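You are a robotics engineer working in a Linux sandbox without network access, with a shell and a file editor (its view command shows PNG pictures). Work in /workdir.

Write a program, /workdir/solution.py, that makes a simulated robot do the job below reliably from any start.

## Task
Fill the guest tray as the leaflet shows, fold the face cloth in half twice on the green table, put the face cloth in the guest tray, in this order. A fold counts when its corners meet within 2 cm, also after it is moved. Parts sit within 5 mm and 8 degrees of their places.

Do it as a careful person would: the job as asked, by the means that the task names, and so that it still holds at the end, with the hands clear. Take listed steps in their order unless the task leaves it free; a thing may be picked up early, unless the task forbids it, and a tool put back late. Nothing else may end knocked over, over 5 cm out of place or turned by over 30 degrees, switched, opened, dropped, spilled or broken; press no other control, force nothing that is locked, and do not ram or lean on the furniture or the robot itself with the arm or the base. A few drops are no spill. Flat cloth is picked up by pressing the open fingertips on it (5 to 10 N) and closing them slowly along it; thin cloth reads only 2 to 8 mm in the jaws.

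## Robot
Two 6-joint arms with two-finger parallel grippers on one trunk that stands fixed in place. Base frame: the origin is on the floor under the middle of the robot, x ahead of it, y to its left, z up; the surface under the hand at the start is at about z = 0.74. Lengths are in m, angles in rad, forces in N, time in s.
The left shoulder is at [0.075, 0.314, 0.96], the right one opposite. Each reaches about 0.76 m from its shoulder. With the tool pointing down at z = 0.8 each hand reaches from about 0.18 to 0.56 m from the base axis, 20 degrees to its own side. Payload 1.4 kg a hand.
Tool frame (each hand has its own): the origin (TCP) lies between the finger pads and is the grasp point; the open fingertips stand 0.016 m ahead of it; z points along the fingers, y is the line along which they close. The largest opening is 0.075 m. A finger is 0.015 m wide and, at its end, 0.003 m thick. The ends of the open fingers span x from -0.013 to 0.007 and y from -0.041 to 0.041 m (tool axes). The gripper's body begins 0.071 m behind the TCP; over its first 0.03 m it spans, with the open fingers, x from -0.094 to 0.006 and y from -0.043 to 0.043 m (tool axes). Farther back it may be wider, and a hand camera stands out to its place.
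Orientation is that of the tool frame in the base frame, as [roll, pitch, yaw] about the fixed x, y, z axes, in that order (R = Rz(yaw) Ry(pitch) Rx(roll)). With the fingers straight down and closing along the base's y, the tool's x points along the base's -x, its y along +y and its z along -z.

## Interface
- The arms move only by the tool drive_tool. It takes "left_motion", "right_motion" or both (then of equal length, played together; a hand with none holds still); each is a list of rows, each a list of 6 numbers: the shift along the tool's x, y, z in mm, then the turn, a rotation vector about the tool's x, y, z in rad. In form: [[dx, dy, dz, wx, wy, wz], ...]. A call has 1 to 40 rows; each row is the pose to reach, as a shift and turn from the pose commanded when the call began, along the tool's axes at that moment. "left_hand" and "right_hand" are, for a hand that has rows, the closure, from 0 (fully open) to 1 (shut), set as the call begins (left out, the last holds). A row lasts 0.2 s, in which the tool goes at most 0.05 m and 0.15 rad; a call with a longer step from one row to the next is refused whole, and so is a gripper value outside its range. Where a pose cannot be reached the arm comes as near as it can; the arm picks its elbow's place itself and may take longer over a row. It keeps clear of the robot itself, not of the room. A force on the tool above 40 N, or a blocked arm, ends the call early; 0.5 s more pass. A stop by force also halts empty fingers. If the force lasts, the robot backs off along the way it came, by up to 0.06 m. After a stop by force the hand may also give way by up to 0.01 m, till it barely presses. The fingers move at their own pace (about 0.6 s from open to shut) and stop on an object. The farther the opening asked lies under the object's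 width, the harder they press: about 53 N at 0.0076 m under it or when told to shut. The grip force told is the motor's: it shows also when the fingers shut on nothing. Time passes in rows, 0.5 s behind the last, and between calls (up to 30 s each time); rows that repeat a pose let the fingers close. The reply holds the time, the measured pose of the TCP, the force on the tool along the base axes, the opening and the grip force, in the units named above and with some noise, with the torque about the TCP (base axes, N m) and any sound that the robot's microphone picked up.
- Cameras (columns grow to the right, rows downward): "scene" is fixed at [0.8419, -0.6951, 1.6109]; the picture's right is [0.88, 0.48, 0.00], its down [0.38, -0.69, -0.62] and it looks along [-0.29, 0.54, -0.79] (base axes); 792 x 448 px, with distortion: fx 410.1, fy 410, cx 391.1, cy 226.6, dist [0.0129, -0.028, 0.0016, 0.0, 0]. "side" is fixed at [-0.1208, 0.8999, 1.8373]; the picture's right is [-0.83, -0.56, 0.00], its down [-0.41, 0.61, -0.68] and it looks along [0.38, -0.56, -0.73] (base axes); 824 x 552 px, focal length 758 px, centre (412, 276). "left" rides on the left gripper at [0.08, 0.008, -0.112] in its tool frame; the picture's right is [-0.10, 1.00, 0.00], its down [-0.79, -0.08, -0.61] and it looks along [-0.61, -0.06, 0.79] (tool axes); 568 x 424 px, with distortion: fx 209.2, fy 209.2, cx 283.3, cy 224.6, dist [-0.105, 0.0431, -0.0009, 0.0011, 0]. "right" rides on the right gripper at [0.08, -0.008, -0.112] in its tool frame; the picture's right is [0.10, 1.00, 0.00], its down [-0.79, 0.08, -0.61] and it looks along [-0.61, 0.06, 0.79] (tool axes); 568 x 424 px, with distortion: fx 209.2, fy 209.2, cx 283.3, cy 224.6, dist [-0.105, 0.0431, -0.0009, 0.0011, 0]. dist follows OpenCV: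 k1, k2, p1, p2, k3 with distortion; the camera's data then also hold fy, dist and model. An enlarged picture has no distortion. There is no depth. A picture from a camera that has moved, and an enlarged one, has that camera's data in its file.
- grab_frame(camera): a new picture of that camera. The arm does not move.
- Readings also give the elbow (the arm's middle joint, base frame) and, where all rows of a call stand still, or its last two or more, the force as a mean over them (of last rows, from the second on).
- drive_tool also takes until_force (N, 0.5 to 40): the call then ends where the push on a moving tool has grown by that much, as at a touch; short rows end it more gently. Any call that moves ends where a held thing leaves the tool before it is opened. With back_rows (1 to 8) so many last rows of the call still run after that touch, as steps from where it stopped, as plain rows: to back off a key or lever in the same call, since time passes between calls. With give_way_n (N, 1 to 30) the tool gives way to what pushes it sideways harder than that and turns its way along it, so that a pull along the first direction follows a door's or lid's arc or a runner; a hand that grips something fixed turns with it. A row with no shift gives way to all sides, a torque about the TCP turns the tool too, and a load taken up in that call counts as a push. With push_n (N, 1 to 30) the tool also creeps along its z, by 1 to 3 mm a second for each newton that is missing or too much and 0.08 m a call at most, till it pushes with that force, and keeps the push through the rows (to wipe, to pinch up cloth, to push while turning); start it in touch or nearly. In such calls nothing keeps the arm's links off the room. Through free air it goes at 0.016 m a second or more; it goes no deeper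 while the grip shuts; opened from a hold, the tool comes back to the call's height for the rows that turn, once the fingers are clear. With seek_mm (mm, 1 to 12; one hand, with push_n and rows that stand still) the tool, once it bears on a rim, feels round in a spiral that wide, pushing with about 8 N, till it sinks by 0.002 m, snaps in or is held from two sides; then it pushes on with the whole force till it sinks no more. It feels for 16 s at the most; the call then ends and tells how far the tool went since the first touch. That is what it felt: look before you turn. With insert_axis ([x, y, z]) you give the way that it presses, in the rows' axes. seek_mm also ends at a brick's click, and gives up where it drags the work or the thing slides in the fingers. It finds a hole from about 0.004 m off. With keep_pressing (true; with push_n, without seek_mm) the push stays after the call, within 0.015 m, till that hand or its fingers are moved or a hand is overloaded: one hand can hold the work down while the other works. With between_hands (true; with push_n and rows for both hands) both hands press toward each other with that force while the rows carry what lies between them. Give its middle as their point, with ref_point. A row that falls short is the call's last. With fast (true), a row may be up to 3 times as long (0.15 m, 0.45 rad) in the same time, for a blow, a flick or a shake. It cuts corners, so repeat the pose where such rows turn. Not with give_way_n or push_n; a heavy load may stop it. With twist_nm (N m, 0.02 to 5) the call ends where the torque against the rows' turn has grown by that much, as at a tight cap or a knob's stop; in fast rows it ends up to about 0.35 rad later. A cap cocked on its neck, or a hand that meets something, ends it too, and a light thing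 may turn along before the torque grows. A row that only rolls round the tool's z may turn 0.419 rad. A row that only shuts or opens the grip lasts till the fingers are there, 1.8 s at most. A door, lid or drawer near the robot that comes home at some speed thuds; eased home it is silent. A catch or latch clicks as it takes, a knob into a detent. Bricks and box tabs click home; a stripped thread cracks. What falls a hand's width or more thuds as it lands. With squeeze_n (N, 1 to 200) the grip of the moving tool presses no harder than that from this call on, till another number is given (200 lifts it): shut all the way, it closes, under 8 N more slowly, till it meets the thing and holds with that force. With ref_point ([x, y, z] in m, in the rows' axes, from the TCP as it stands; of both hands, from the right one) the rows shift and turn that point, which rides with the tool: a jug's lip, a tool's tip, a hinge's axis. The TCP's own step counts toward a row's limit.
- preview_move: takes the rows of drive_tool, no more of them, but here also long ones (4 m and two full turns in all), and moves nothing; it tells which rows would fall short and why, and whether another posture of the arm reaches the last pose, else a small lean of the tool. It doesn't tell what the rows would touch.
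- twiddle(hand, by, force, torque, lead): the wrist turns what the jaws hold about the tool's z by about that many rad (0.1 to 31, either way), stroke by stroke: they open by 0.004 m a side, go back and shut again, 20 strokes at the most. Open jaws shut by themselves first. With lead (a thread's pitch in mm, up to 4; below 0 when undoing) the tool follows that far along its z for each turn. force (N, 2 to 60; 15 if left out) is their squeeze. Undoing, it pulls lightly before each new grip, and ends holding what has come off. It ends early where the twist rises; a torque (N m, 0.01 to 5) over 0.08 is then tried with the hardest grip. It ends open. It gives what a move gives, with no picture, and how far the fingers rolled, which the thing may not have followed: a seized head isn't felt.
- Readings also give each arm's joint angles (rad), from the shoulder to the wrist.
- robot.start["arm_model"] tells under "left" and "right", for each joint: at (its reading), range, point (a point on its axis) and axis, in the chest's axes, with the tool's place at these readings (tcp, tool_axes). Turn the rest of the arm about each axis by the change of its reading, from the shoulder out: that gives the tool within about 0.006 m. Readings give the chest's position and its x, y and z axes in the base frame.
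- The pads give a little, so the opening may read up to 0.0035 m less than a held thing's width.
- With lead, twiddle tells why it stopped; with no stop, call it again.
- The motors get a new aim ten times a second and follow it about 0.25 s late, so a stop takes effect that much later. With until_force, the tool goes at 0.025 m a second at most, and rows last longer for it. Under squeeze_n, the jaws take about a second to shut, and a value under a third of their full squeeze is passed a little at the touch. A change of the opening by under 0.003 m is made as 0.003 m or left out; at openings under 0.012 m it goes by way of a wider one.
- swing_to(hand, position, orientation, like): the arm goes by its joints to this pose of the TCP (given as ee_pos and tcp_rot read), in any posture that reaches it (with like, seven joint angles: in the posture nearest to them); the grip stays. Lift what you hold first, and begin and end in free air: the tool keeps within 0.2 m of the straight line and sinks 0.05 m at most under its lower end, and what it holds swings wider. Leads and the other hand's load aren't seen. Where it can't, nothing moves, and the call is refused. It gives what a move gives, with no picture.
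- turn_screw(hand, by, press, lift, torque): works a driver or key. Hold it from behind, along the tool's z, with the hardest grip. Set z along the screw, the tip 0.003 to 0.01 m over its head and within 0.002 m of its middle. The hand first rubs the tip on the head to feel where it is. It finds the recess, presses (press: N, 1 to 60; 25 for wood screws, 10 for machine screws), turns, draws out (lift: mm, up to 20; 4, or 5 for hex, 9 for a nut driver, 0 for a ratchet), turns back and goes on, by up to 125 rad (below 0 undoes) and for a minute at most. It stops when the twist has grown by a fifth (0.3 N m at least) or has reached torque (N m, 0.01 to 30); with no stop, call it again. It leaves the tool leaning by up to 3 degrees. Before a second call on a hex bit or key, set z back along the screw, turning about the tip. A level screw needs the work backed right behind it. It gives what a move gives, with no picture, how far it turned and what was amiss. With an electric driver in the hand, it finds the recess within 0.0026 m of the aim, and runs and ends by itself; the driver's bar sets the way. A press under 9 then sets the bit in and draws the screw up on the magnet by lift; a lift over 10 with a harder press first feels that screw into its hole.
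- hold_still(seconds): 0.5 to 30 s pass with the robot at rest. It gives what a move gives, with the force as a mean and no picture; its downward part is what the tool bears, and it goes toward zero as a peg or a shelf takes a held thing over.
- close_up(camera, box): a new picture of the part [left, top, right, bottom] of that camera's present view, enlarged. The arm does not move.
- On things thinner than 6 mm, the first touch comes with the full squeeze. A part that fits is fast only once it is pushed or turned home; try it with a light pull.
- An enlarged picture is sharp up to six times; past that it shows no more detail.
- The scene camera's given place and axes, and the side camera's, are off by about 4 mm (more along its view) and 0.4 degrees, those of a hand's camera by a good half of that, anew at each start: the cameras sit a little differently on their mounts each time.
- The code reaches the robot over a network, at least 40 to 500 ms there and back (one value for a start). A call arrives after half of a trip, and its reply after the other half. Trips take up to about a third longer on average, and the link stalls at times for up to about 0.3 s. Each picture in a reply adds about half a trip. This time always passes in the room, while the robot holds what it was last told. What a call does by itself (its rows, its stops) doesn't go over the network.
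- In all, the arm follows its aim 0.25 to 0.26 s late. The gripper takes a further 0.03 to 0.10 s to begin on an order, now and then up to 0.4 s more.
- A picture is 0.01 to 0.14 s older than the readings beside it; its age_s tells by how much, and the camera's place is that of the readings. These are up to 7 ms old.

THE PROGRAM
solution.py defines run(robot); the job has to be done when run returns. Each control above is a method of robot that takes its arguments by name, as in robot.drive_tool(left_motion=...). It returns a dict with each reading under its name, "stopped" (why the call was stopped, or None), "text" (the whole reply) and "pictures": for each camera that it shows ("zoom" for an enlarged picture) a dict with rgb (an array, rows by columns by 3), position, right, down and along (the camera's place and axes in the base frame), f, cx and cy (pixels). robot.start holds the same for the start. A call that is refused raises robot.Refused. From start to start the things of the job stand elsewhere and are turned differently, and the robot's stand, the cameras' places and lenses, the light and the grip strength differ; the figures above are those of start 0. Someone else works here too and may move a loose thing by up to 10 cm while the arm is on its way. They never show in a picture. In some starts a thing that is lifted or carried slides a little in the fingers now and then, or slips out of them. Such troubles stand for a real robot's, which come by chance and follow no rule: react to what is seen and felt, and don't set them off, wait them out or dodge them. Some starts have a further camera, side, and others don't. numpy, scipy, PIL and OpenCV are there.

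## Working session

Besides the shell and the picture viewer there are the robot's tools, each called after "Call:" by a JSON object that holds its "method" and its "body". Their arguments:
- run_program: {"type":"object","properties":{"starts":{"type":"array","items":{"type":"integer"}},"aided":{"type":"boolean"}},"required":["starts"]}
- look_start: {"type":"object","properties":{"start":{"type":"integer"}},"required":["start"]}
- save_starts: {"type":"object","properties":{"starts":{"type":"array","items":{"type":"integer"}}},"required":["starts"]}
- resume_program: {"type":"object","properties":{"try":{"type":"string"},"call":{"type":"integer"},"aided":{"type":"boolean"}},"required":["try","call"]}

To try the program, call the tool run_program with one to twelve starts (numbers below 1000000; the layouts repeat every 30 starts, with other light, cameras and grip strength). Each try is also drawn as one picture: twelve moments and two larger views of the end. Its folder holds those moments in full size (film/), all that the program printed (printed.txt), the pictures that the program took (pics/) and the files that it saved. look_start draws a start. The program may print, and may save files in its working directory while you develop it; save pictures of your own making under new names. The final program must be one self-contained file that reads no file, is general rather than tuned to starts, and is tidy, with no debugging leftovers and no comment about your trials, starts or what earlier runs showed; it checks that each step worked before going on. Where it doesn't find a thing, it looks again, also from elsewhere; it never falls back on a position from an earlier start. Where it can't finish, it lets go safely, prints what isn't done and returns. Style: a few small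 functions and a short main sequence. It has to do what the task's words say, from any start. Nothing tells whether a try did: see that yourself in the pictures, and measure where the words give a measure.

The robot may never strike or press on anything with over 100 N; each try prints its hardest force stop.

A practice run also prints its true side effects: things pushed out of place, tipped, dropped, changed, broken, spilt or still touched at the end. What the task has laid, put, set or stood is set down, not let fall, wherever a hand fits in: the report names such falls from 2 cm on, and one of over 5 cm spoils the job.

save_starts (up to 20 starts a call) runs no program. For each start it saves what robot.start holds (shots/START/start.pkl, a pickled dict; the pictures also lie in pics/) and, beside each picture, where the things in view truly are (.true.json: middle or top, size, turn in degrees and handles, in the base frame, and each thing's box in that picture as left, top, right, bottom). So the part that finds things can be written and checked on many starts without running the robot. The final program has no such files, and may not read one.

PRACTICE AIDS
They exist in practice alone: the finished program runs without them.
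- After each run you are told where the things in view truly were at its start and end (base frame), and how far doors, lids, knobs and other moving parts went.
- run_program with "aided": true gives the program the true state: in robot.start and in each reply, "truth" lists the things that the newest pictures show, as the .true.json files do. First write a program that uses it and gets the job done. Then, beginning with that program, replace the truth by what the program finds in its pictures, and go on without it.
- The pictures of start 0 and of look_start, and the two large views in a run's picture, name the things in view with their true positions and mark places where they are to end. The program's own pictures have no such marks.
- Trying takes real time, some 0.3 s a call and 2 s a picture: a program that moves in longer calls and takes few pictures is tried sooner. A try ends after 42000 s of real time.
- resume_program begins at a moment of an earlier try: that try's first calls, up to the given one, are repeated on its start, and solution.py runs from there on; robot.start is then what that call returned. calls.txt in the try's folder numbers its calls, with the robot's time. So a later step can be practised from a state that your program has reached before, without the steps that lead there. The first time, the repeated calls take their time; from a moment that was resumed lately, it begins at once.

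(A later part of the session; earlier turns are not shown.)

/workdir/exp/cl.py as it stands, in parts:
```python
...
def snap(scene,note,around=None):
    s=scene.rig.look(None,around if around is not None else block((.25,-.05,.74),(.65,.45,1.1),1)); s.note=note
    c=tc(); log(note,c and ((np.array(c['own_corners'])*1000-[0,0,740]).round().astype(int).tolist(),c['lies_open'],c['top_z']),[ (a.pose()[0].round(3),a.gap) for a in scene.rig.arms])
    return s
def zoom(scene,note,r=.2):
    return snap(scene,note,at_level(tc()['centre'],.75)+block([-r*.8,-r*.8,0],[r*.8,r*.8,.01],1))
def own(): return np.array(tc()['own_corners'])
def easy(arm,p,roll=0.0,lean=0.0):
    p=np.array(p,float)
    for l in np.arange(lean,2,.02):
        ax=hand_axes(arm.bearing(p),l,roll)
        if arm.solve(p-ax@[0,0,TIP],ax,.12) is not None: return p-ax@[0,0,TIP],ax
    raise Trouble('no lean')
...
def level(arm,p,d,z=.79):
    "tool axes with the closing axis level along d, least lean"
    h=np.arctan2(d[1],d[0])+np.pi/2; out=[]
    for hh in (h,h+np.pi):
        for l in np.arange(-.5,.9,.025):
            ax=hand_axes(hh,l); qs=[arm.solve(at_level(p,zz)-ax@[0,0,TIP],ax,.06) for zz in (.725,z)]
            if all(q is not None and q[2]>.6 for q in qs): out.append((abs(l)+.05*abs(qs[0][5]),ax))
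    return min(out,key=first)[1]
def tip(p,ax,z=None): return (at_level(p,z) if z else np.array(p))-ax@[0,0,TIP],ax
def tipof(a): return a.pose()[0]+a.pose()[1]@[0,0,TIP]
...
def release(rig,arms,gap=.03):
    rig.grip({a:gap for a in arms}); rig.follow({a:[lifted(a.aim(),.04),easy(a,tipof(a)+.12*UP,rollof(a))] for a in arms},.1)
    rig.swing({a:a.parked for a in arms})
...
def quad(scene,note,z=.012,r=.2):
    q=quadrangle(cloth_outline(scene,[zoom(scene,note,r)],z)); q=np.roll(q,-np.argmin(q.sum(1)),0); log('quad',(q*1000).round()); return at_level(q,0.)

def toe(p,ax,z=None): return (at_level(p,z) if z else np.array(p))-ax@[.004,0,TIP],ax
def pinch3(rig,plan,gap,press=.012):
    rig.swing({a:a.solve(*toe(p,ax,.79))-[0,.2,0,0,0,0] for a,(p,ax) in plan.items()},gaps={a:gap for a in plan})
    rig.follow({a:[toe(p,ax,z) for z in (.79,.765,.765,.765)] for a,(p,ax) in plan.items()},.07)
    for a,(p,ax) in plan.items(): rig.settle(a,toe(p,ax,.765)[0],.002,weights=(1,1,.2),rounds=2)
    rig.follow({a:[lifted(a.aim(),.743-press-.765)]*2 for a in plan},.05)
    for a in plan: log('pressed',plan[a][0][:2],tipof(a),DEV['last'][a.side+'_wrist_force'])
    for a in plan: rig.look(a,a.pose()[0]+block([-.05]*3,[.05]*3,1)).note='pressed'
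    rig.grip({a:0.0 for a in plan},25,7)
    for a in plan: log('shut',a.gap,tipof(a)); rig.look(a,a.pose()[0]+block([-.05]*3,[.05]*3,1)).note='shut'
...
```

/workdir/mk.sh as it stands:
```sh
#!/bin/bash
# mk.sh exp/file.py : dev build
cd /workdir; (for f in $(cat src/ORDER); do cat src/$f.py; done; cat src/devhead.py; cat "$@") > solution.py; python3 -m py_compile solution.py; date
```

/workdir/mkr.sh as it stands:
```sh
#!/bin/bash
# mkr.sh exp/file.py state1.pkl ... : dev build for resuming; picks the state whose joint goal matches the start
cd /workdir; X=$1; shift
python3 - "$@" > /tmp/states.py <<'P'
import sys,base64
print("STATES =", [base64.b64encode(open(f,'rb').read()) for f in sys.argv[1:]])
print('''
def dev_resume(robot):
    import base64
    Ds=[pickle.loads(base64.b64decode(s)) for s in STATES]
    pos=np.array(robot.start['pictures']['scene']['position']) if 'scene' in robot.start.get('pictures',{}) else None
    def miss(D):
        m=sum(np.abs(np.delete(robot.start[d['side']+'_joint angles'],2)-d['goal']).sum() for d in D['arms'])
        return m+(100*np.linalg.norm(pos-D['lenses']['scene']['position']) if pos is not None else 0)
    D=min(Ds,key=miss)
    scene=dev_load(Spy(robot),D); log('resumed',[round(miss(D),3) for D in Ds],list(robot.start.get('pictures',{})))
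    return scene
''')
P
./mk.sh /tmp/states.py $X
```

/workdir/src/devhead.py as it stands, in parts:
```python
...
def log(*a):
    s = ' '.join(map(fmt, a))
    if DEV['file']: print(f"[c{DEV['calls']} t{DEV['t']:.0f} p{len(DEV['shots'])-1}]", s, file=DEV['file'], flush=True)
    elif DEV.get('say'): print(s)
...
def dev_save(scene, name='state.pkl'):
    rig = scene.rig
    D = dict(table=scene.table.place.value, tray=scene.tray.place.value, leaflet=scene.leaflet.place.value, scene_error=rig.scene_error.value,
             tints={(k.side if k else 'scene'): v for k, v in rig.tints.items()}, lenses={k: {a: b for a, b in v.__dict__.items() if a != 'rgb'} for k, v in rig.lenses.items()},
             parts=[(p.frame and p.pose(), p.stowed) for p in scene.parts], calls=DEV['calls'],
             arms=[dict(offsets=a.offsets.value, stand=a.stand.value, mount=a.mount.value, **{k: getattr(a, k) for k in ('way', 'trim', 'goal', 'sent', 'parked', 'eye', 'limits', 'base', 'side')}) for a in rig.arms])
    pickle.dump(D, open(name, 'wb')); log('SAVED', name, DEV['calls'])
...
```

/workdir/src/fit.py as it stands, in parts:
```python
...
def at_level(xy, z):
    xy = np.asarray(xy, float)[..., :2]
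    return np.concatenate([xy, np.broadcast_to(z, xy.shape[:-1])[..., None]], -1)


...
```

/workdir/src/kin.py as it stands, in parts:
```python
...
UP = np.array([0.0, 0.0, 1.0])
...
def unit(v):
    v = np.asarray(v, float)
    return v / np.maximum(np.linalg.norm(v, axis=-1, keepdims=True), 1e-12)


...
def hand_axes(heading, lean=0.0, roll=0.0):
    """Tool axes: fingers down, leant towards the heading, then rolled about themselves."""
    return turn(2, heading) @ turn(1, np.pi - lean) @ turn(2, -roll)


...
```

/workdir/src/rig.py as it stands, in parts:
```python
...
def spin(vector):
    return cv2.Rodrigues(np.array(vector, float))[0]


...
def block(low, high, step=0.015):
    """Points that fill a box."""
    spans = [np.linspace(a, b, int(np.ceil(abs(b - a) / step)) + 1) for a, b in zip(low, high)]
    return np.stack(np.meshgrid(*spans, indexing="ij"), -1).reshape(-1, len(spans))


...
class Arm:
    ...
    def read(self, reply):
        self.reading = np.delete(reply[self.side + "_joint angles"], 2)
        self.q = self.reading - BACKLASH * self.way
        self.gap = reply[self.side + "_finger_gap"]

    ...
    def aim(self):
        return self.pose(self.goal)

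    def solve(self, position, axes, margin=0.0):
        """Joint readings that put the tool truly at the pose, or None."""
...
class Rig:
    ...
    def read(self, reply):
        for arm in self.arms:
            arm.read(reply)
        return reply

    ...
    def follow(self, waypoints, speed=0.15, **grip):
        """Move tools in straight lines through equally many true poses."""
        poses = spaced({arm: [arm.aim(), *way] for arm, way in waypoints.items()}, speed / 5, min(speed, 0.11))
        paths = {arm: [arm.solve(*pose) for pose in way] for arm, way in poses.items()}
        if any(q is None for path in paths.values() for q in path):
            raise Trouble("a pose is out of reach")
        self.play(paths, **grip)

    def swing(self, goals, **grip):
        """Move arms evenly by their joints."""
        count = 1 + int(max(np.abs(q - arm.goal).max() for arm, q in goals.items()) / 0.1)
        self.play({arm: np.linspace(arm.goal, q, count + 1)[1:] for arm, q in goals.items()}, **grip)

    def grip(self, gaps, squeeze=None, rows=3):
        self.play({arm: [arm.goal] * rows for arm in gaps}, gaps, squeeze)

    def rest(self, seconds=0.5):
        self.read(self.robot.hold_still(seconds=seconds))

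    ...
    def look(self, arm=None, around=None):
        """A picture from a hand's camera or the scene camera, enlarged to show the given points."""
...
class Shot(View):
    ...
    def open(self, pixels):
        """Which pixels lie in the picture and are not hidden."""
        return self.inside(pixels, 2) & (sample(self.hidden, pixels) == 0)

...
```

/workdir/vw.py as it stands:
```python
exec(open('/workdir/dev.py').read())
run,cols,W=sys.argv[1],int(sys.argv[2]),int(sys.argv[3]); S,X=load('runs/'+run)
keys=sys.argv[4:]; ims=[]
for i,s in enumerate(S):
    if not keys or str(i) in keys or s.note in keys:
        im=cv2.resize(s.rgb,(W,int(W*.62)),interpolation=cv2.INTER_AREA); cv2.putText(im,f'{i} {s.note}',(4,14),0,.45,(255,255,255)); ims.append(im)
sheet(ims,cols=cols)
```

View /workdir/v/s.png

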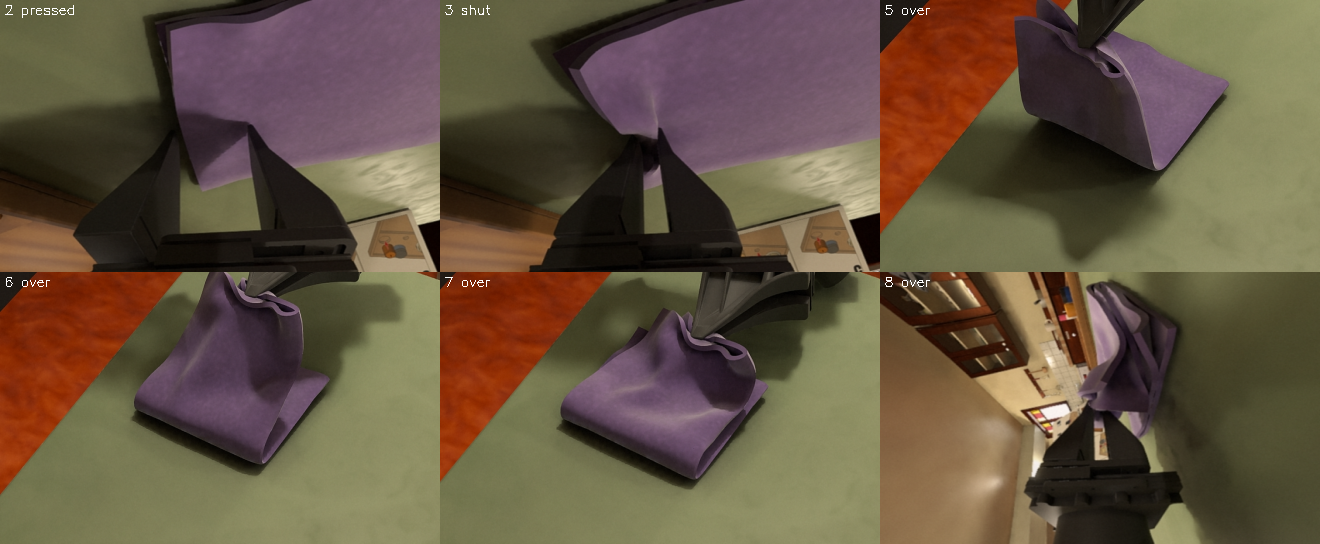

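```bash
cd /workdir && cat > exp/c10.py <<'E'
def main(scene,rig,L,R):
    snap(scene,'start'); q=quad(scene,'x'); O=own()
    u=unit(q[3]-q[0]+q[2]-q[1]); v=np.cross(u,UP); w=PAR.get('w',.04); gap=PAR.get('gap',.04); bite=PAR.get('bite',.03)
    A=(O[0]+O[3])/2+w*v; B=(O[1]+O[2])/2+w*v
    t0,t1=PAR.get('t0',.2),PAR.get('t1',-1.1)
    base=hand_axes(np.arctan2(v[1],v[0]),.3); ax=lambda t:spin(v*(t0+(t1-t0)*min(1,t/PAR.get('tt',2.3))))@base
    p=A+(bite-gap/2)*u; g=B-PAR.get('short',.045)*u+PAR.get('side',0)*v
    pinch3(rig,{L:(p,ax(0))},gap,.012); zoom(scene,'x')
    arc=lambda t:at_level(p+(g-p)*(1-np.cos(t))/2,.752+(PAR.get('end',.045)-.012)*t/np.pi+PAR.get('high',.11)*np.sin(t))
    T=np.linspace(.2,np.pi,11); P=lambda t:tip(arc(t),ax(t))
    rig.follow({L:[P(t) for t in T[:5]]},.1); zoom(scene,'over',.17)
    rig.follow({L:[P(t) for t in T[5:9]]},.1); zoom(scene,'x',.17)
    rig.follow({L:[P(t) for t in T[9:]]},.08); zoom(scene,'over',.14)
    rig.grip({L:.025}); a=L.aim(); rig.follow({L:[(a[0]+.03*u+.01*UP,a[1]),(a[0]+.04*u+.08*UP,ax(1.6))]},.06)
    rig.swing({L:L.parked}); quad(scene,'over',.02,.12)
    dev_save(scene)
E
cat > par.sh <<'E'
#!/bin/bash
# par.sh cN state "dict(...)"
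cd /workdir; echo "PAR=dict($3)" > /tmp/par.py; ./mkr.sh "/tmp/par.py exp/cl.py exp/$1.py" $2 >/dev/null
E
chmod +x par.sh
./par.sh c10 runs/019_start0/fold1.pkl "w=.035" && python3 dry.py 023_start0 1 2
```

```text
[c314 t23 p8] SAVED state.pkl 314
[c314 t23 p8] real time 1 cpu 2
```

Call:
{"method": "resume_program", "body": {"try": "019_start0", "call": 293, "aided": true}}

```text
start 0: the program ran to its end; ended at 570 s after 19 calls; force stops 0; side effects: none; picture: runs/025_start0/film.png
truly, at the start (base frame, m): guest tray middle [0.494, -0.181, 0.753], turned 104.0 degrees; round soap dish middle [0.315, 0.438, 0.751], turned 122.0 degrees; round honey soap middle [0.547, 0.342, 0.754], turned -68.0 degrees; hand salve pot middle [0.645, 0.225, 0.761], turned -125.0 degrees; votive candle middle [0.38, 0.326, 0.765], turned -129.0 degrees; lip balm tube middle [0.373, 0.241, 0.773], turned -109.0 degrees; face cloth middle [0.483, 0.064, 0.763], its own corners [[0.505, 0.058, 0.743], [0.509, -0.043, 0.747], [0.458, 0.081, 0.798], [0.541, 0.178, 0.743]], 24% lying open; green table top [0.61, 0.05, 0.74], turned -90.0 degrees; guest tray top [0.545, -0.169, 0.746], turned 104.0 degrees
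truly, at the end (base frame, m): guest tray middle [0.494, -0.181, 0.753], turned 104.0 degrees; round soap dish middle [0.412, -0.264, 0.757], turned -18.0 degrees; round honey soap middle [0.413, -0.264, 0.766], turned -157.0 degrees; hand salve pot middle [0.368, -0.19, 0.767], turned -153.0 degrees; votive candle middle [0.397, -0.129, 0.771], turned 158.0 degrees; lip balm tube middle [0.425, -0.19, 0.779], turned 177.0 degrees; face cloth middle [0.395, 0.218, 0.754], its own corners [[0.357, 0.32, 0.753], [0.333, 0.288, 0.756], [0.333, 0.292, 0.745], [0.354, 0.293, 0.765]], 28% lying open; green table top [0.61, 0.05, 0.74], turned -90.0 degrees; guest tray top [0.545, -0.169, 0.746], turned 104.0 degrees
```

```bash
cd /workdir && grep -E 'over|>>|shut' runs/025_start0/log.txt | cut -c1-150; python3 vw.py 025_start0 3 400 over
```

```text
[c300 t556 p2] shut 0.0056 [0.3572, 0.024, 0.7442]
[c304 t559 p5] over [[[328, 126, 152], [333, 285, 20], [333, 292, 6], [348, 97, 135]], 0.34, 0.892] [[[0.357, 0.129, 0.883], 0.0047], [[0.255, -0.364,
[c308 t563 p7] over [[[345, 268, 63], [333, 285, 21], [333, 292, 6], [362, 233, 59]], 0.26, 0.808] [[[0.368, 0.265, 0.792], 0.0047], [[0.255, -0.364, 
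[c312 t570 p8] over [[[357, 320, 13], [333, 288, 16], [333, 292, 5], [354, 293, 25]], 0.28, 0.784] [[[0.261, 0.357, 1.063], 0.0245], [[0.255, -0.364, 
```

View /workdir/v/s.png

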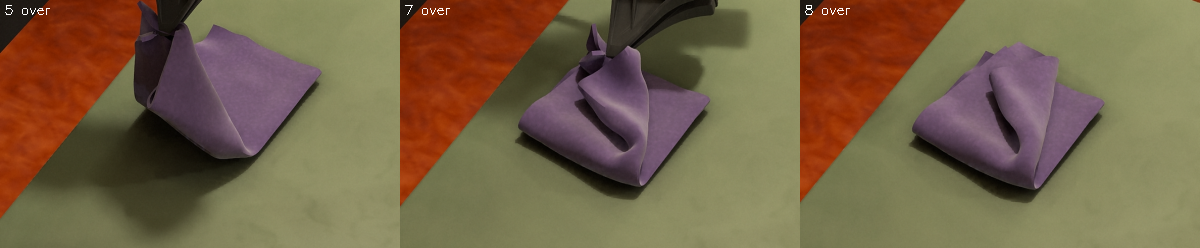

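```bash
cd /workdir && cat > exp/c11.py <<'E'
def main(scene,rig,L,R):
    snap(scene,'start'); q=quad(scene,'x'); O=own()
    u=unit(q[3]-q[0]+q[2]-q[1]); v=np.cross(u,UP); gap=PAR.get('gap',.06)
    p=O.mean(0)+PAR.get('w',.066)*v+PAR.get('off',0)*u
    base=hand_axes(np.arctan2(v[1],v[0]),.1); ax=lambda t:spin(-v*t)@base
    pinch3(rig,{L:(p,ax(0))},gap,PAR.get('press',.012)); zoom(scene,'over')
    rig.follow({L:[toe(p,ax(0),.83)]},.08); zoom(scene,'over')
    rig.follow({L:[toe(p,ax(0),.92),toe(p-.1*u,ax(0),.92)]},.08); zoom(scene,'over',.22)
    rig.follow({L:[toe(p+s*u,ax(t),z) for s,t,z in ((-.06,0,.89),(0,.2,.86),(.05,.5,.82))]},.08); zoom(scene,'over',.17)
    rig.follow({L:[toe(p+s*u,ax(t),z) for s,t,z in ((.09,.9,.78),(.105,1.,.76))]},.08); zoom(scene,'over',.14)
    rig.grip({L:.03}); a=L.aim(); rig.follow({L:[(a[0]+.03*u+.005*UP,a[1]),(a[0]+.04*u+.08*UP,ax(.6))]},.06)
    rig.swing({L:L.parked}); quad(scene,'over',.02,.12)
    dev_save(scene)
E
./par.sh c11 runs/019_start0/fold1.pkl "" && python3 dry.py 023_start0 1 2
```

```text
[c316 t27 p9] SAVED state.pkl 316
[c316 t27 p9] real time 1 cpu 1
```

Call:
{"method": "resume_program", "body": {"try": "019_start0", "call": 293, "aided": true}}

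```text
start 0: the program ran to its end; ended at 575 s after 21 calls; force stops 0; side effects: none; picture: runs/026_start0/film.png
truly, at the start (base frame, m): guest tray middle [0.494, -0.181, 0.753], turned 104.0 degrees; round soap dish middle [0.315, 0.438, 0.751], turned 122.0 degrees; round honey soap middle [0.547, 0.342, 0.754], turned -68.0 degrees; hand salve pot middle [0.645, 0.225, 0.761], turned -125.0 degrees; votive candle middle [0.38, 0.326, 0.765], turned -129.0 degrees; lip balm tube middle [0.373, 0.241, 0.773], turned -109.0 degrees; face cloth middle [0.483, 0.064, 0.763], its own corners [[0.505, 0.058, 0.743], [0.509, -0.043, 0.747], [0.458, 0.081, 0.798], [0.541, 0.178, 0.743]], 24% lying open; green table top [0.61, 0.05, 0.74], turned -90.0 degrees; guest tray top [0.545, -0.169, 0.746], turned 104.0 degrees
truly, at the end (base frame, m): guest tray middle [0.494, -0.181, 0.753], turned 104.0 degrees; round soap dish middle [0.412, -0.264, 0.757], turned -18.0 degrees; round honey soap middle [0.413, -0.264, 0.766], turned -157.0 degrees; hand salve pot middle [0.368, -0.19, 0.767], turned -153.0 degrees; votive candle middle [0.397, -0.129, 0.771], turned 158.0 degrees; lip balm tube middle [0.425, -0.19, 0.779], turned 177.0 degrees; face cloth middle [0.403, 0.214, 0.753], its own corners [[0.331, 0.142, 0.756], [0.324, 0.176, 0.743], [0.328, 0.153, 0.743], [0.33, 0.138, 0.744]], 27% lying open; green table top [0.61, 0.05, 0.74], turned -90.0 degrees; guest tray top [0.545, -0.169, 0.746], turned 104.0 degrees
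```

```bash
cd /workdir && grep -E 'over|>>|shut|pressed|SAVED' runs/026_start0/log.txt | cut -c1-150; python3 vw.py 026_start0 3 400 over
```

```text
[c298 t551 p1] pressed [0.3934, 0.1529] [0.3947, 0.153, 0.7444] [-0.4, 1.6, 10.8]
[c300 t556 p2] shut 0.009 [0.3966, 0.1493, 0.7445]
[c302 t556 p4] over [[[318, 35, 13], [339, 270, 20], [338, 276, 7], [319, 32, 3]], 0.42, 0.785] [[[0.395, 0.15, 0.76], 0.009], [[0.255, -0.364, 1.067]
[c304 t558 p5] over [[[324, 83, 11], [339, 231, 16], [338, 233, 4], [325, 82, 3]], 0.26, 0.858] [[[0.399, 0.15, 0.847], 0.009], [[0.255, -0.364, 1.067
[c306 t562 p6] over [[[327, 17, 66], [327, 87, 68], [326, 71, 55], [338, 37, 50]], 0.1, 0.95] [[[0.389, 0.052, 0.937], 0.009], [[0.255, -0.364, 1.067]
[c308 t565 p7] over [[[321, 123, 7], [322, 174, 3], [325, 149, 3], [326, 132, 3]], 0.2, 0.843] [[[0.397, 0.216, 0.832], 0.0087], [[0.255, -0.364, 1.06
[c310 t568 p8] over [[[331, 143, 16], [324, 176, 3], [328, 153, 3], [330, 138, 4]], 0.26, 0.777] [[[0.405, 0.275, 0.768], 0.0087], [[0.255, -0.364, 1.
[c314 t575 p9] over [[[331, 142, 16], [324, 176, 3], [328, 153, 3], [330, 138, 4]], 0.27, 0.773] [[[0.258, 0.358, 1.061], 0.0298], [[0.255, -0.364, 1.
[c314 t575 p9] SAVED state.pkl 314
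```

View /workdir/v/s.png

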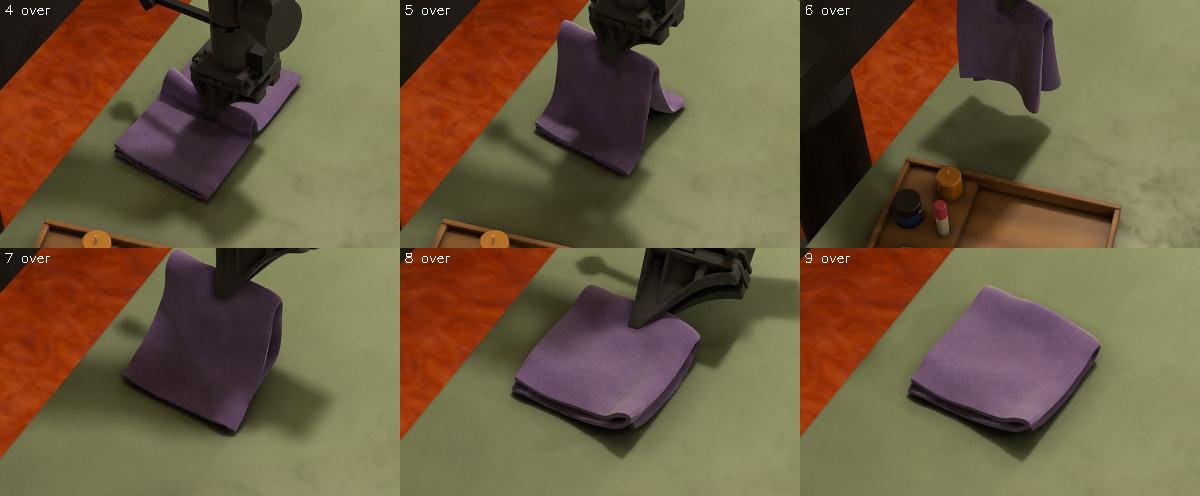

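```bash
cd /workdir
cat > exp/c12.py <<'E'
def rel(): O=own(); log('rel',((O-O.mean(0)*[1,1,0]-[0,0,.74])*1000).round().astype(int).tolist())
def main(scene,rig,L,R):
    snap(scene,'start'); rel()
    for k,d in enumerate(([1,0,0],[0,1,0])):
        q=quad(scene,'x',.02,.12); p=q.mean(0); ax=level(L,p,d)
        pinch3(rig,{L:(p,ax)},.075,.008); zoom(scene,'x',.14); rel()
        g=p+[0,-.05,0]
        rig.follow({L:[toe(p,ax,.85),toe(g,ax,.85)]},.08); zoom(scene,'over',.17); rel()
        rig.follow({L:[toe(g,ax,.755)]*2},.06); zoom(scene,'over',.14); rel()
        rig.grip({L:.075},rows=4); rig.follow({L:[toe(g,ax,.82)]},.1)
        rig.swing({L:L.parked}); zoom(scene,'over',.12); rel()
E
./par.sh c12 runs/026_start0/state.pkl "" && python3 dry.py 026_start0 9 2
```

```text
[c351 t47 p14] rel [[3, -10, 16], [-4, 24, 3], [0, 1, 3], [2, -14, 4]]
[c351 t47 p14] real time 1 cpu 1
```

Call:
{"method": "resume_program", "body": {"try": "026_start0", "call": 314, "aided": true}}

```text
start 0: the program ran to its end; ended at 633 s after 34 calls; force stops 0; side effects: none; picture: runs/027_start0/film.png
truly, at the start (base frame, m): guest tray middle [0.494, -0.181, 0.753], turned 104.0 degrees; round soap dish middle [0.315, 0.438, 0.751], turned 122.0 degrees; round honey soap middle [0.547, 0.342, 0.754], turned -68.0 degrees; hand salve pot middle [0.645, 0.225, 0.761], turned -125.0 degrees; votive candle middle [0.38, 0.326, 0.765], turned -129.0 degrees; lip balm tube middle [0.373, 0.241, 0.773], turned -109.0 degrees; face cloth middle [0.483, 0.064, 0.763], its own corners [[0.505, 0.058, 0.743], [0.509, -0.043, 0.747], [0.458, 0.081, 0.798], [0.541, 0.178, 0.743]], 24% lying open; green table top [0.61, 0.05, 0.74], turned -90.0 degrees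; guest tray top [0.545, -0.169, 0.746], turned 104.0 degrees
truly, at the end (base frame, m): guest tray middle [0.494, -0.181, 0.753], turned 104.0 degrees; round soap dish middle [0.412, -0.264, 0.757], turned -18.0 degrees; round honey soap middle [0.413, -0.264, 0.766], turned -157.0 degrees; hand salve pot middle [0.368, -0.19, 0.767], turned -153.0 degrees; votive candle middle [0.397, -0.129, 0.771], turned 158.0 degrees; lip balm tube middle [0.425, -0.19, 0.779], turned 177.0 degrees; face cloth middle [0.4, 0.114, 0.755], its own corners [[0.341, 0.041, 0.77], [0.352, 0.092, 0.742], [0.35, 0.064, 0.743], [0.337, 0.034, 0.754]], 26% lying open; green table top [0.61, 0.05, 0.74], turned -90.0 degrees; guest tray top [0.545, -0.169, 0.746], turned 104.0 degrees
```

```bash
cd /workdir && grep -E 'rel|>>|shut|pressed|SAVED|Trouble' runs/027_start0/log.txt | cut -c1-150; python3 vw.py 027_start0 3 400 over
```

```text
[c315 t0 p0] rel [[3, -10, 16], [-4, 24, 3], [0, 1, 3], [2, -14, 4]]
[c319 t585 p1] pressed [0.405, 0.2077] [0.4046, 0.2041, 0.7496] [-2.6, -0.8, 11.8]
[c321 t591 p2] shut 0.0174 [0.4079, 0.2078, 0.7495]
[c323 t591 p4] rel [[4, -8, 28], [-3, 21, 4], [-1, 0, 3], [-2, -13, 9]]
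[c325 t595 p5] rel [[-15, -10, 89], [17, 22, 40], [5, 1, 60], [-6, -14, 72]]
[c327 t597 p6] rel [[-12, -9, 29], [26, 21, 2], [4, 0, 3], [-20, -12, 18]]
[c331 t606 p7] rel [[-12, -10, 30], [26, 22, 2], [3, 1, 3], [-17, -14, 17]]
[c336 t615 p8] pressed [0.4008, 0.1602] [0.4068, 0.159, 0.7515] [-0.7, 1.0, 9.0]
[c338 t620 p9] shut 0.0211 [0.4075, 0.158, 0.751]
[c340 t620 p11] rel [[0, -12, 23], [17, 30, 2], [-9, -4, 3], [-6, -16, 10]]
[c342 t623 p12] rel [[-2, -13, 83], [7, 24, 54], [0, 1, 61], [-3, -12, 66]]
[c344 t626 p13] rel [[4, -16, 27], [-2, 32, 2], [-3, 6, 3], [1, -22, 11]]
[c348 t633 p14] rel [[-4, -17, 30], [7, 34, 2], [5, 6, 3], [-8, -24, 14]]
```

View /workdir/v/s.png

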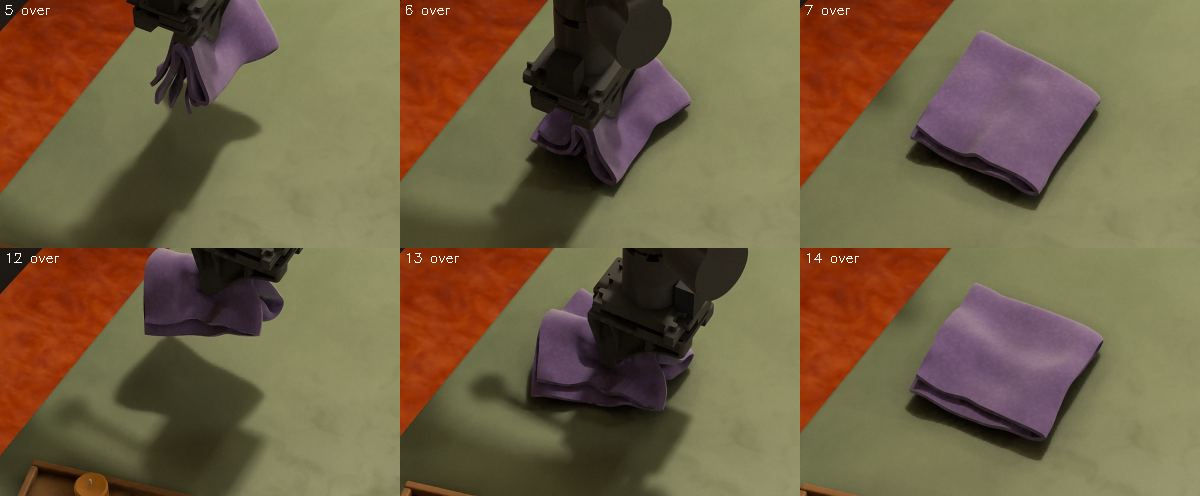

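```bash
cd /workdir
cat >> exp/cl.py <<'E'
def rel(note=''): O=own(); log('rel',note,((O-O.mean(0)*[1,1,0]-[0,0,.74])*1000).round().astype(int).tolist(),O.mean(0)[:2])
E
cat > exp/c13.py <<'E'
def main(scene,rig,L,R):
    snap(scene,'start'); q=quad(scene,'x'); O=own()
    u=unit(q[3]-q[0]+q[2]-q[1]); v=np.cross(u,UP)
    c=O.mean(0)+.066*v; p=c-.012*u
    base=hand_axes(np.arctan2(v[1],v[0]),.1); ax=lambda t:spin(-v*t)@base
    def lay(t0,t1):
        p=tipof(L)
        rig.follow({L:[toe(p-.03*u,ax(t0),.83),toe(c-.06*u,ax(min(t0,.3)),.925),toe(c-.1*u,ax(min(t0,.3)),.925)]},.12); zoom(scene,'x',.22); rel('hang')
        rig.follow({L:[toe(c+s*u,ax(max(t*t1,min(t0,.3))),z) for s,t,z in ((-.06,0,.89),(0,.2,.86),(.05,.5,.82),(.09,.9,.78),(.105,1.,.762))]},.1); zoom(scene,'over',.14); rel('down')
        rig.grip({L:.05}); a=L.aim(); rig.follow({L:[(a[0]-.03*a[1][:,2],a[1]),(a[0]+.04*u+.08*UP,ax(.6))]},.08)
        e=own().mean(0); rig.swing({L:L.solve(*easy(L,at_level(e+[0,-.03,0],.86),0,0))}); rig.follow({L:[tip(e+[-.01,-.06,0],hand_axes(1.2,.8),.78)]*3}); rig.look(L,e+block([-.05]*3,[.05]*3,1)).note='over'
        rig.swing({L:L.parked}); q=quad(scene,'over',.02,.12); rel('laid'); return q
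    pinch3(rig,{L:(p,ax(0))},.06); q=lay(0,1.0); dev_save(scene,'fold2.pkl')
    for t,gap,bite,z in ((.8,.05,.008,.762),(.2,.06,.015,.745)):
        p=(q[2]+q[3])/2-bite*u
        pinch3(rig,{L:(p,ax(t))},gap,.743-z+.012); zoom(scene,'over',.14); rel('pinched'); q=lay(t,t)
E
sed -i 's/for z in (.79,.765,.765,.765)\] for a,(p,ax) in plan.items()},.07)/for z in (.79,.78,.78,.78)] for a,(p,ax) in plan.items()},.07)/; s/toe(p,ax,.765)\[0\]/toe(p,ax,.78)[0]/; s/.743-press-.765/.743-press-.78/' exp/cl.py
./par.sh c13 runs/019_start0/fold1.pkl "" && python3 dry.py 023_start0 1 14 | grep -v '^    '
```

```text
  File "/workdir/solution.py", line 347, in follow
Trouble: a pose is out of reach

  File "/workdir/solution.py", line 1572, in guarded
  File "/workdir/solution.py", line 1656, in main
  File "/workdir/solution.py", line 1654, in lay
  File "/workdir/solution.py", line 347, in follow
Trouble: a pose is out of reach

[c310 t23 p5] real time 0 cpu 1
```

```bash
cd /workdir && python3 - <<'E'
s=open('exp/c13.py').read()
a=s.index("        e=own().mean(0)"); b=s.index("q=quad(scene,'over'")
s=s[:a]+"        e=own().mean(0); rig.swing({L:L.parked,R:R.solve(*easy(R,at_level(e+[-.05,-.06,0],.79),0,.5))}); rig.rest(); rig.look(R,e+block([-.03]*3,[.03]*3,1)).note='over'\n        rig.swing({R:R.parked}); "+s[b:]
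open('exp/c13.py','w').write(s)
E
./par.sh c13 runs/019_start0/fold1.pkl "" && python3 dry.py 023_start0 1 9 | grep -v '^    '
```

```text
[c343 t68 p17] rel pinched [[-13, -139, 13], [12, 138, 19], [12, 144, 6], [-11, -143, 3]] [0.3275, 0.157]
[c345 t72 p18] x [[[315, 18, 13], [339, 295, 19], [339, 301, 6], [317, 14, 3]], 0.5, 0.759] [[[0.391, 0.055, 0.938], 0.004], [[0.248, -0.366, 1.061], 0.04]]
[c345 t72 p18] rel hang [[-13, -139, 13], [12, 138, 19], [12, 144, 6], [-11, -143, 3]] [0.3275, 0.157]
[c347 t75 p19] over [[[315, 18, 13], [339, 295, 19], [339, 301, 6], [317, 14, 3]], 0.5, 0.759] [[[0.397, 0.261, 0.77], 0.004], [[0.248, -0.366, 1.061], 0.04]]
[c347 t75 p19] rel down [[-13, -139, 13], [12, 138, 19], [12, 144, 6], [-11, -143, 3]] [0.3275, 0.157]
[c354 t87 p21] over [[[315, 18, 13], [339, 295, 19], [339, 301, 6], [317, 14, 3]], 0.5, 0.759] [[[0.251, 0.359, 1.055], 0.05], [[0.248, -0.366, 1.061], 0.04]]
[c354 t87 p21] quad [[315.0, -10.0], [464.0, -27.0], [482.0, 271.0], [334.0, 283.0]]
[c354 t87 p21] rel laid [[-13, -139, 13], [12, 138, 19], [12, 144, 6], [-11, -143, 3]] [0.3275, 0.157]
[c354 t87 p21] real time 2 cpu 3
```

Call:
{"method": "resume_program", "body": {"try": "019_start0", "call": 293, "aided": true}}

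```text
start 0: the program ran to its end; ended at 643 s after 56 calls; force stops 0; side effects: none; picture: runs/028_start0/film.png
truly, at the start (base frame, m): guest tray middle [0.494, -0.181, 0.753], turned 104.0 degrees; round soap dish middle [0.315, 0.438, 0.751], turned 122.0 degrees; round honey soap middle [0.547, 0.342, 0.754], turned -68.0 degrees; hand salve pot middle [0.645, 0.225, 0.761], turned -125.0 degrees; votive candle middle [0.38, 0.326, 0.765], turned -129.0 degrees; lip balm tube middle [0.373, 0.241, 0.773], turned -109.0 degrees; face cloth middle [0.483, 0.064, 0.763], its own corners [[0.505, 0.058, 0.743], [0.509, -0.043, 0.747], [0.458, 0.081, 0.798], [0.541, 0.178, 0.743]], 24% lying open; green table top [0.61, 0.05, 0.74], turned -90.0 degrees; guest tray top [0.545, -0.169, 0.746], turned 104.0 degrees
truly, at the end (base frame, m): guest tray middle [0.494, -0.181, 0.753], turned 104.0 degrees; round soap dish middle [0.412, -0.264, 0.757], turned -18.0 degrees; round honey soap middle [0.413, -0.264, 0.766], turned -157.0 degrees; hand salve pot middle [0.368, -0.19, 0.767], turned -153.0 degrees; votive candle middle [0.397, -0.129, 0.771], turned 158.0 degrees; lip balm tube middle [0.425, -0.19, 0.779], turned 177.0 degrees; face cloth middle [0.391, 0.217, 0.754], its own corners [[0.307, 0.179, 0.772], [0.364, 0.203, 0.743], [0.317, 0.156, 0.743], [0.321, 0.138, 0.746]], 27% lying open; green table top [0.61, 0.05, 0.74], turned -90.0 degrees; guest tray top [0.545, -0.169, 0.746], turned 104.0 degrees
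```

```bash
cd /workdir && grep -E 'rel|>>|shut|pressed|SAVED|Trouble' runs/028_start0/log.txt | cut -c1-150; python3 vw.py 028_start0 4 360 over
```

```text
[c298 t551 p1] pressed [0.3926, 0.1409] [0.3941, 0.1418, 0.7448] [0.2, 1.2, 10.0]
[c300 t556 p2] shut 0.013 [0.3969, 0.1425, 0.7441]
[c303 t559 p4] rel hang [[-2, -32, 70], [3, 33, 50], [-3, 16, 43], [2, -16, 43]] [0.332, 0.0472]
[c305 t563 p5] rel down [[-3, 10, 25], [-1, 10, 3], [0, -6, 3], [5, -15, 11]] [0.3262, 0.1377]
[c312 t576 p7] rel laid [[-3, 11, 25], [-1, 10, 3], [0, -6, 3], [5, -15, 11]] [0.3262, 0.138]
[c312 t576 p7] SAVED fold2.pkl 312
[c316 t584 p7] pressed [0.4094, 0.2691] [0.4126, 0.2685, 0.7596] [-2.1, 3.3, 7.2]
[c318 t588 p8] shut 0.0084 [0.4128, 0.2643, 0.7545]
[c320 t588 p10] rel pinched [[-3, 11, 25], [-1, 9, 3], [-1, -7, 3], [4, -15, 11]] [0.3268, 0.1405]
[c322 t592 p11] rel hang [[-16, -22, 66], [22, 37, 52], [4, 11, 34], [-9, -25, 37]] [0.3292, 0.0662]
[c324 t596 p12] rel down [[-15, -2, 24], [33, 41, 3], [-10, -14, 3], [-9, -26, 6]] [0.3288, 0.1488]
[c331 t609 p14] rel laid [[-15, -2, 24], [33, 42, 3], [-10, -13, 3], [-9, -26, 6]] [0.3288, 0.1485]
[c334 t616 p14] pressed [0.4014, 0.2633] [0.4022, 0.262, 0.7456] [-2.0, 2.2, 11.1]
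[c336 t621 p15] shut 0.0118 [0.402, 0.2495, 0.747]
[c338 t621 p17] rel pinched [[-13, 3, 27], [33, 39, 3], [-11, -15, 3], [-10, -27, 7]] [0.3298, 0.16]
[c340 t625 p18] rel hang [[-18, -33, 99], [30, 44, 65], [-4, 12, 59], [-8, -24, 55]] [0.331, 0.0588]
[c342 t629 p19] rel down [[-20, 11, 32], [38, 34, 3], [-10, -14, 3], [-6, -31, 5]] [0.3275, 0.17]
[c349 t643 p21] rel laid [[-20, 10, 32], [37, 34, 3], [-10, -13, 3], [-6, -31, 6]] [0.3272, 0.169]
```

View /workdir/v/s.png

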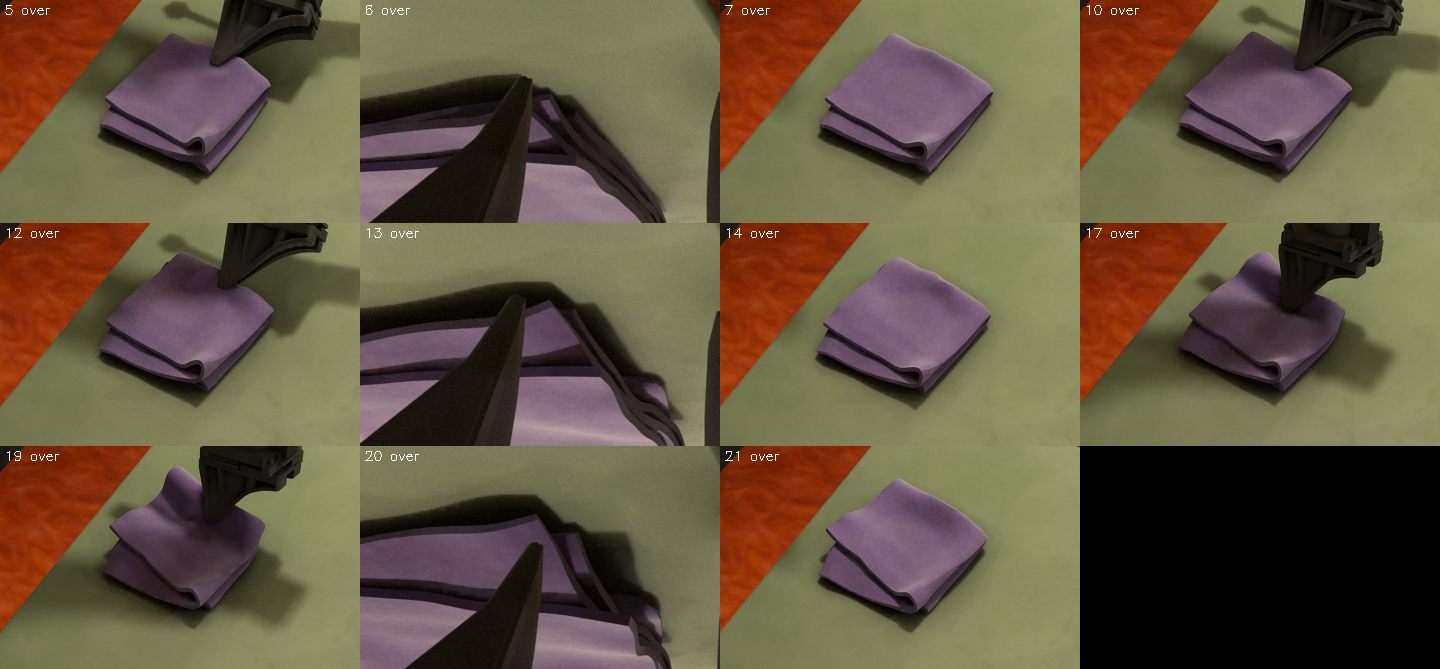

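```bash
cd /workdir
cat > exp/c14.py <<'E'
def main(scene,rig,L,R):
    snap(scene,'start'); rel()
    for k,d in enumerate((.055,.085,.03)):
        q=quad(scene,'x',.02,.12); e=own().mean(0); n=unit((q.mean(0)-e)*[1,1,0]); p=e+d*n; ax=level(L,p,np.cross(n,UP))
        pinch3(rig,{L:(p,ax)},.06 if d>.04 else .075,.008); zoom(scene,'over',.14); rel('pinched')
        rig.follow({L:[toe(p,ax,.86),toe(p+.05*n,ax,.86)]},.08); zoom(scene,'over',.17); rel('up')
        rig.follow({L:[toe(p,ax,.755)]*2},.06); zoom(scene,'x',.14); rel('down')
        rig.grip({L:.075},rows=4); rig.follow({L:[toe(p,ax,.82)]},.1)
        rig.swing({L:L.parked}); zoom(scene,'over',.12); rel('laid')
E
./par.sh c14 runs/028_start0/fold2.pkl "" && python3 dry.py 028_start0 7 2
```

```text
[c367 t63 p21] rel laid [[-3, 11, 25], [-1, 10, 3], [0, -6, 3], [5, -15, 11]] [0.3262, 0.138]
[c367 t63 p21] real time 2 cpu 2
```

Call:
{"method": "resume_program", "body": {"try": "028_start0", "call": 312, "aided": true}}

```text
start 0: the program ran to its end; ended at 651 s after 49 calls; force stops 0; side effects: none; picture: runs/029_start0/film.png
truly, at the start (base frame, m): guest tray middle [0.494, -0.181, 0.753], turned 104.0 degrees; round soap dish middle [0.315, 0.438, 0.751], turned 122.0 degrees; round honey soap middle [0.547, 0.342, 0.754], turned -68.0 degrees; hand salve pot middle [0.645, 0.225, 0.761], turned -125.0 degrees; votive candle middle [0.38, 0.326, 0.765], turned -129.0 degrees; lip balm tube middle [0.373, 0.241, 0.773], turned -109.0 degrees; face cloth middle [0.483, 0.064, 0.763], its own corners [[0.505, 0.058, 0.743], [0.509, -0.043, 0.747], [0.458, 0.081, 0.798], [0.541, 0.178, 0.743]], 24% lying open; green table top [0.61, 0.05, 0.74], turned -90.0 degrees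; guest tray top [0.545, -0.169, 0.746], turned 104.0 degrees
truly, at the end (base frame, m): guest tray middle [0.494, -0.181, 0.753], turned 104.0 degrees; round soap dish middle [0.412, -0.264, 0.757], turned -18.0 degrees; round honey soap middle [0.413, -0.264, 0.766], turned -157.0 degrees; hand salve pot middle [0.368, -0.19, 0.767], turned -153.0 degrees; votive candle middle [0.397, -0.129, 0.771], turned 158.0 degrees; lip balm tube middle [0.425, -0.19, 0.779], turned 177.0 degrees; face cloth middle [0.431, 0.218, 0.763], its own corners [[0.328, 0.165, 0.758], [0.444, 0.246, 0.743], [0.341, 0.142, 0.747], [0.343, 0.137, 0.752]], 22% lying open; green table top [0.61, 0.05, 0.74], turned -90.0 degrees; guest tray top [0.545, -0.169, 0.746], turned 104.0 degrees
```

```bash
cd /workdir && grep -E 'rel|>>|shut|SAVED|Trouble' runs/029_start0/log.txt | cut -c1-150; python3 vw.py 029_start0 3 360 over
```

```text
[c313 t0 p0] rel  [[-3, 11, 25], [-1, 10, 3], [0, -6, 3], [5, -15, 11]] [0.3262, 0.138]
[c319 t588 p2] shut 0.0093 [0.3726, 0.172, 0.7499]
[c321 t588 p4] rel pinched [[3, 20, 47], [-6, 3, 3], [-2, -11, 21], [4, -13, 29]] [0.3328, 0.1358]
[c323 t591 p5] rel up [[10, 19, 141], [-28, -11, 3], [7, -1, 116], [13, -7, 122]] [0.3585, 0.163]
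[c325 t594 p6] rel down [[1, 15, 43], [-3, 5, 3], [-1, -8, 14], [4, -12, 23]] [0.3312, 0.144]
[c329 t601 p7] rel laid [[-3, 11, 34], [-2, 7, 3], [1, -6, 17], [5, -12, 23]] [0.3322, 0.141]
[c335 t613 p9] shut 0.0232 [0.4049, 0.1909, 0.7511]
[c337 t613 p11] rel pinched [[-3, 15, 37], [-3, 5, 3], [1, -8, 18], [5, -13, 22]] [0.3325, 0.1417]
[c339 t616 p12] rel up [[-12, 5, 139], [23, 34, 3], [-8, -17, 116], [-4, -21, 121]] [0.3828, 0.1823]
[c341 t619 p13] rel down [[-21, -1, 33], [52, 51, 2], [-18, -23, 14], [-13, -28, 18]] [0.353, 0.1618]
[c345 t626 p14] rel laid [[-25, 0, 19], [55, 53, 2], [-17, -25, 5], [-14, -29, 12]] [0.3508, 0.1628]
[c351 t638 p16] shut 0.0195 [0.3807, 0.1763, 0.7428]
[c353 t638 p18] rel pinched [[-25, 4, 21], [56, 47, 3], [-17, -25, 3], [-15, -27, 11]] [0.3538, 0.1638]
[c355 t642 p19] rel up [[-23, 1, 137], [52, 55, 3], [-14, -26, 117], [-13, -29, 127]] [0.3975, 0.1912]
[c357 t644 p20] rel down [[-33, -5, 34], [80, 70, 3], [-25, -32, 14], [-24, -35, 23]] [0.3635, 0.1755]
[c361 t651 p21] rel laid [[-36, -8, 18], [80, 73, 3], [-23, -31, 7], [-21, -36, 12]] [0.364, 0.1725]
```

View /workdir/v/s.png

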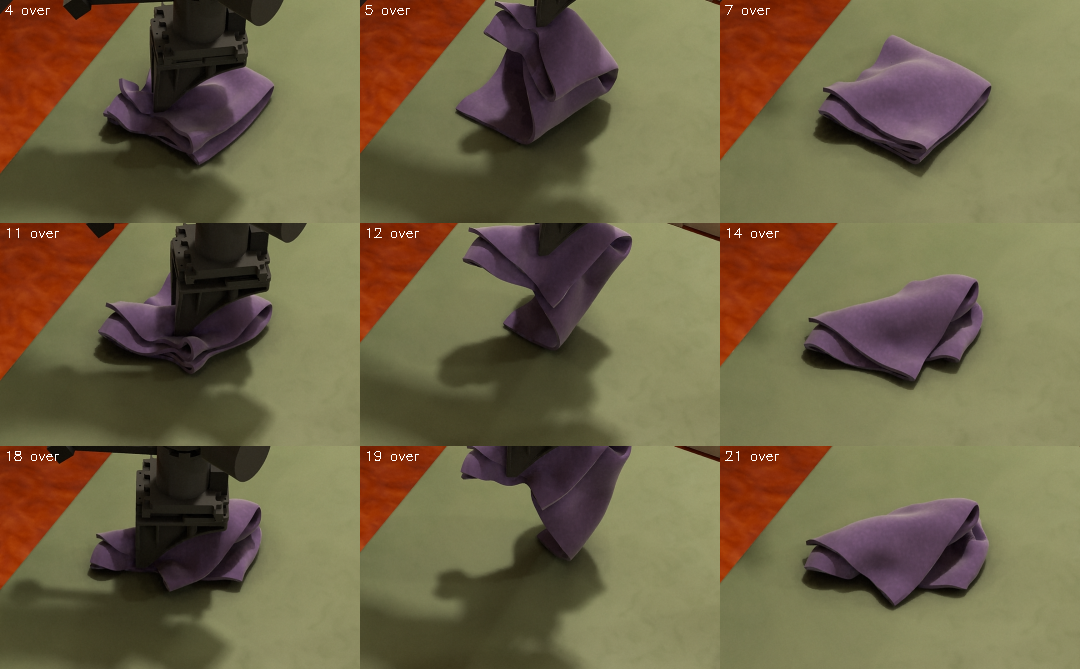

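```bash
cd /workdir
cat > exp/c14.py <<'E'
def main(scene,rig,L,R):
    snap(scene,'start'); rel()
    for k in PAR['ks']:
        q=quad(scene,'x',.02,.12); e=own().mean(0); n=unit((q.mean(0)-e)*[1,1,0]); u=unit(q[3]-q[0]); v=np.cross(u,UP)
        p,d,gap=dict(a=(e+.028*n,np.cross(n,UP),.075),b=(e+.015*n,n,.075),c=(e+.05*u+.018*v,v,.06),d=(e+.05*v+.013*u,u,.07))[k]
        ax=level(L,p,d)
        pinch3(rig,{L:(p,ax)},gap,.012); zoom(scene,'x',.14); rel(k+' pinched')
        rig.follow({L:[toe(p,ax,.79)]},.08); zoom(scene,'over',.14); rel('low')
        if own()[:,2].min()>.748:
            rig.follow({L:[toe(p,ax,.87),toe(p+.07*n,ax,.9)]},.08); zoom(scene,'over',.2); rel('up')
        else: zoom(scene,'over',.14)
        rig.follow({L:[toe(p,ax,.748)]*2},.08); zoom(scene,'x',.14); rel('down')
        rig.grip({L:.075},rows=4); rig.follow({L:[toe(p,ax,.82)]},.1)
        rig.swing({L:L.parked}); zoom(scene,'over',.12); rel('laid')
E
./par.sh c14 runs/028_start0/fold2.pkl "ks='acb'" && python3 dry.py 028_start0 7 2
```

```text
[c370 t61 p24] rel laid [[-3, 11, 25], [-1, 10, 3], [0, -6, 3], [5, -15, 11]] [0.3262, 0.138]
[c370 t61 p24] real time 1 cpu 2
```

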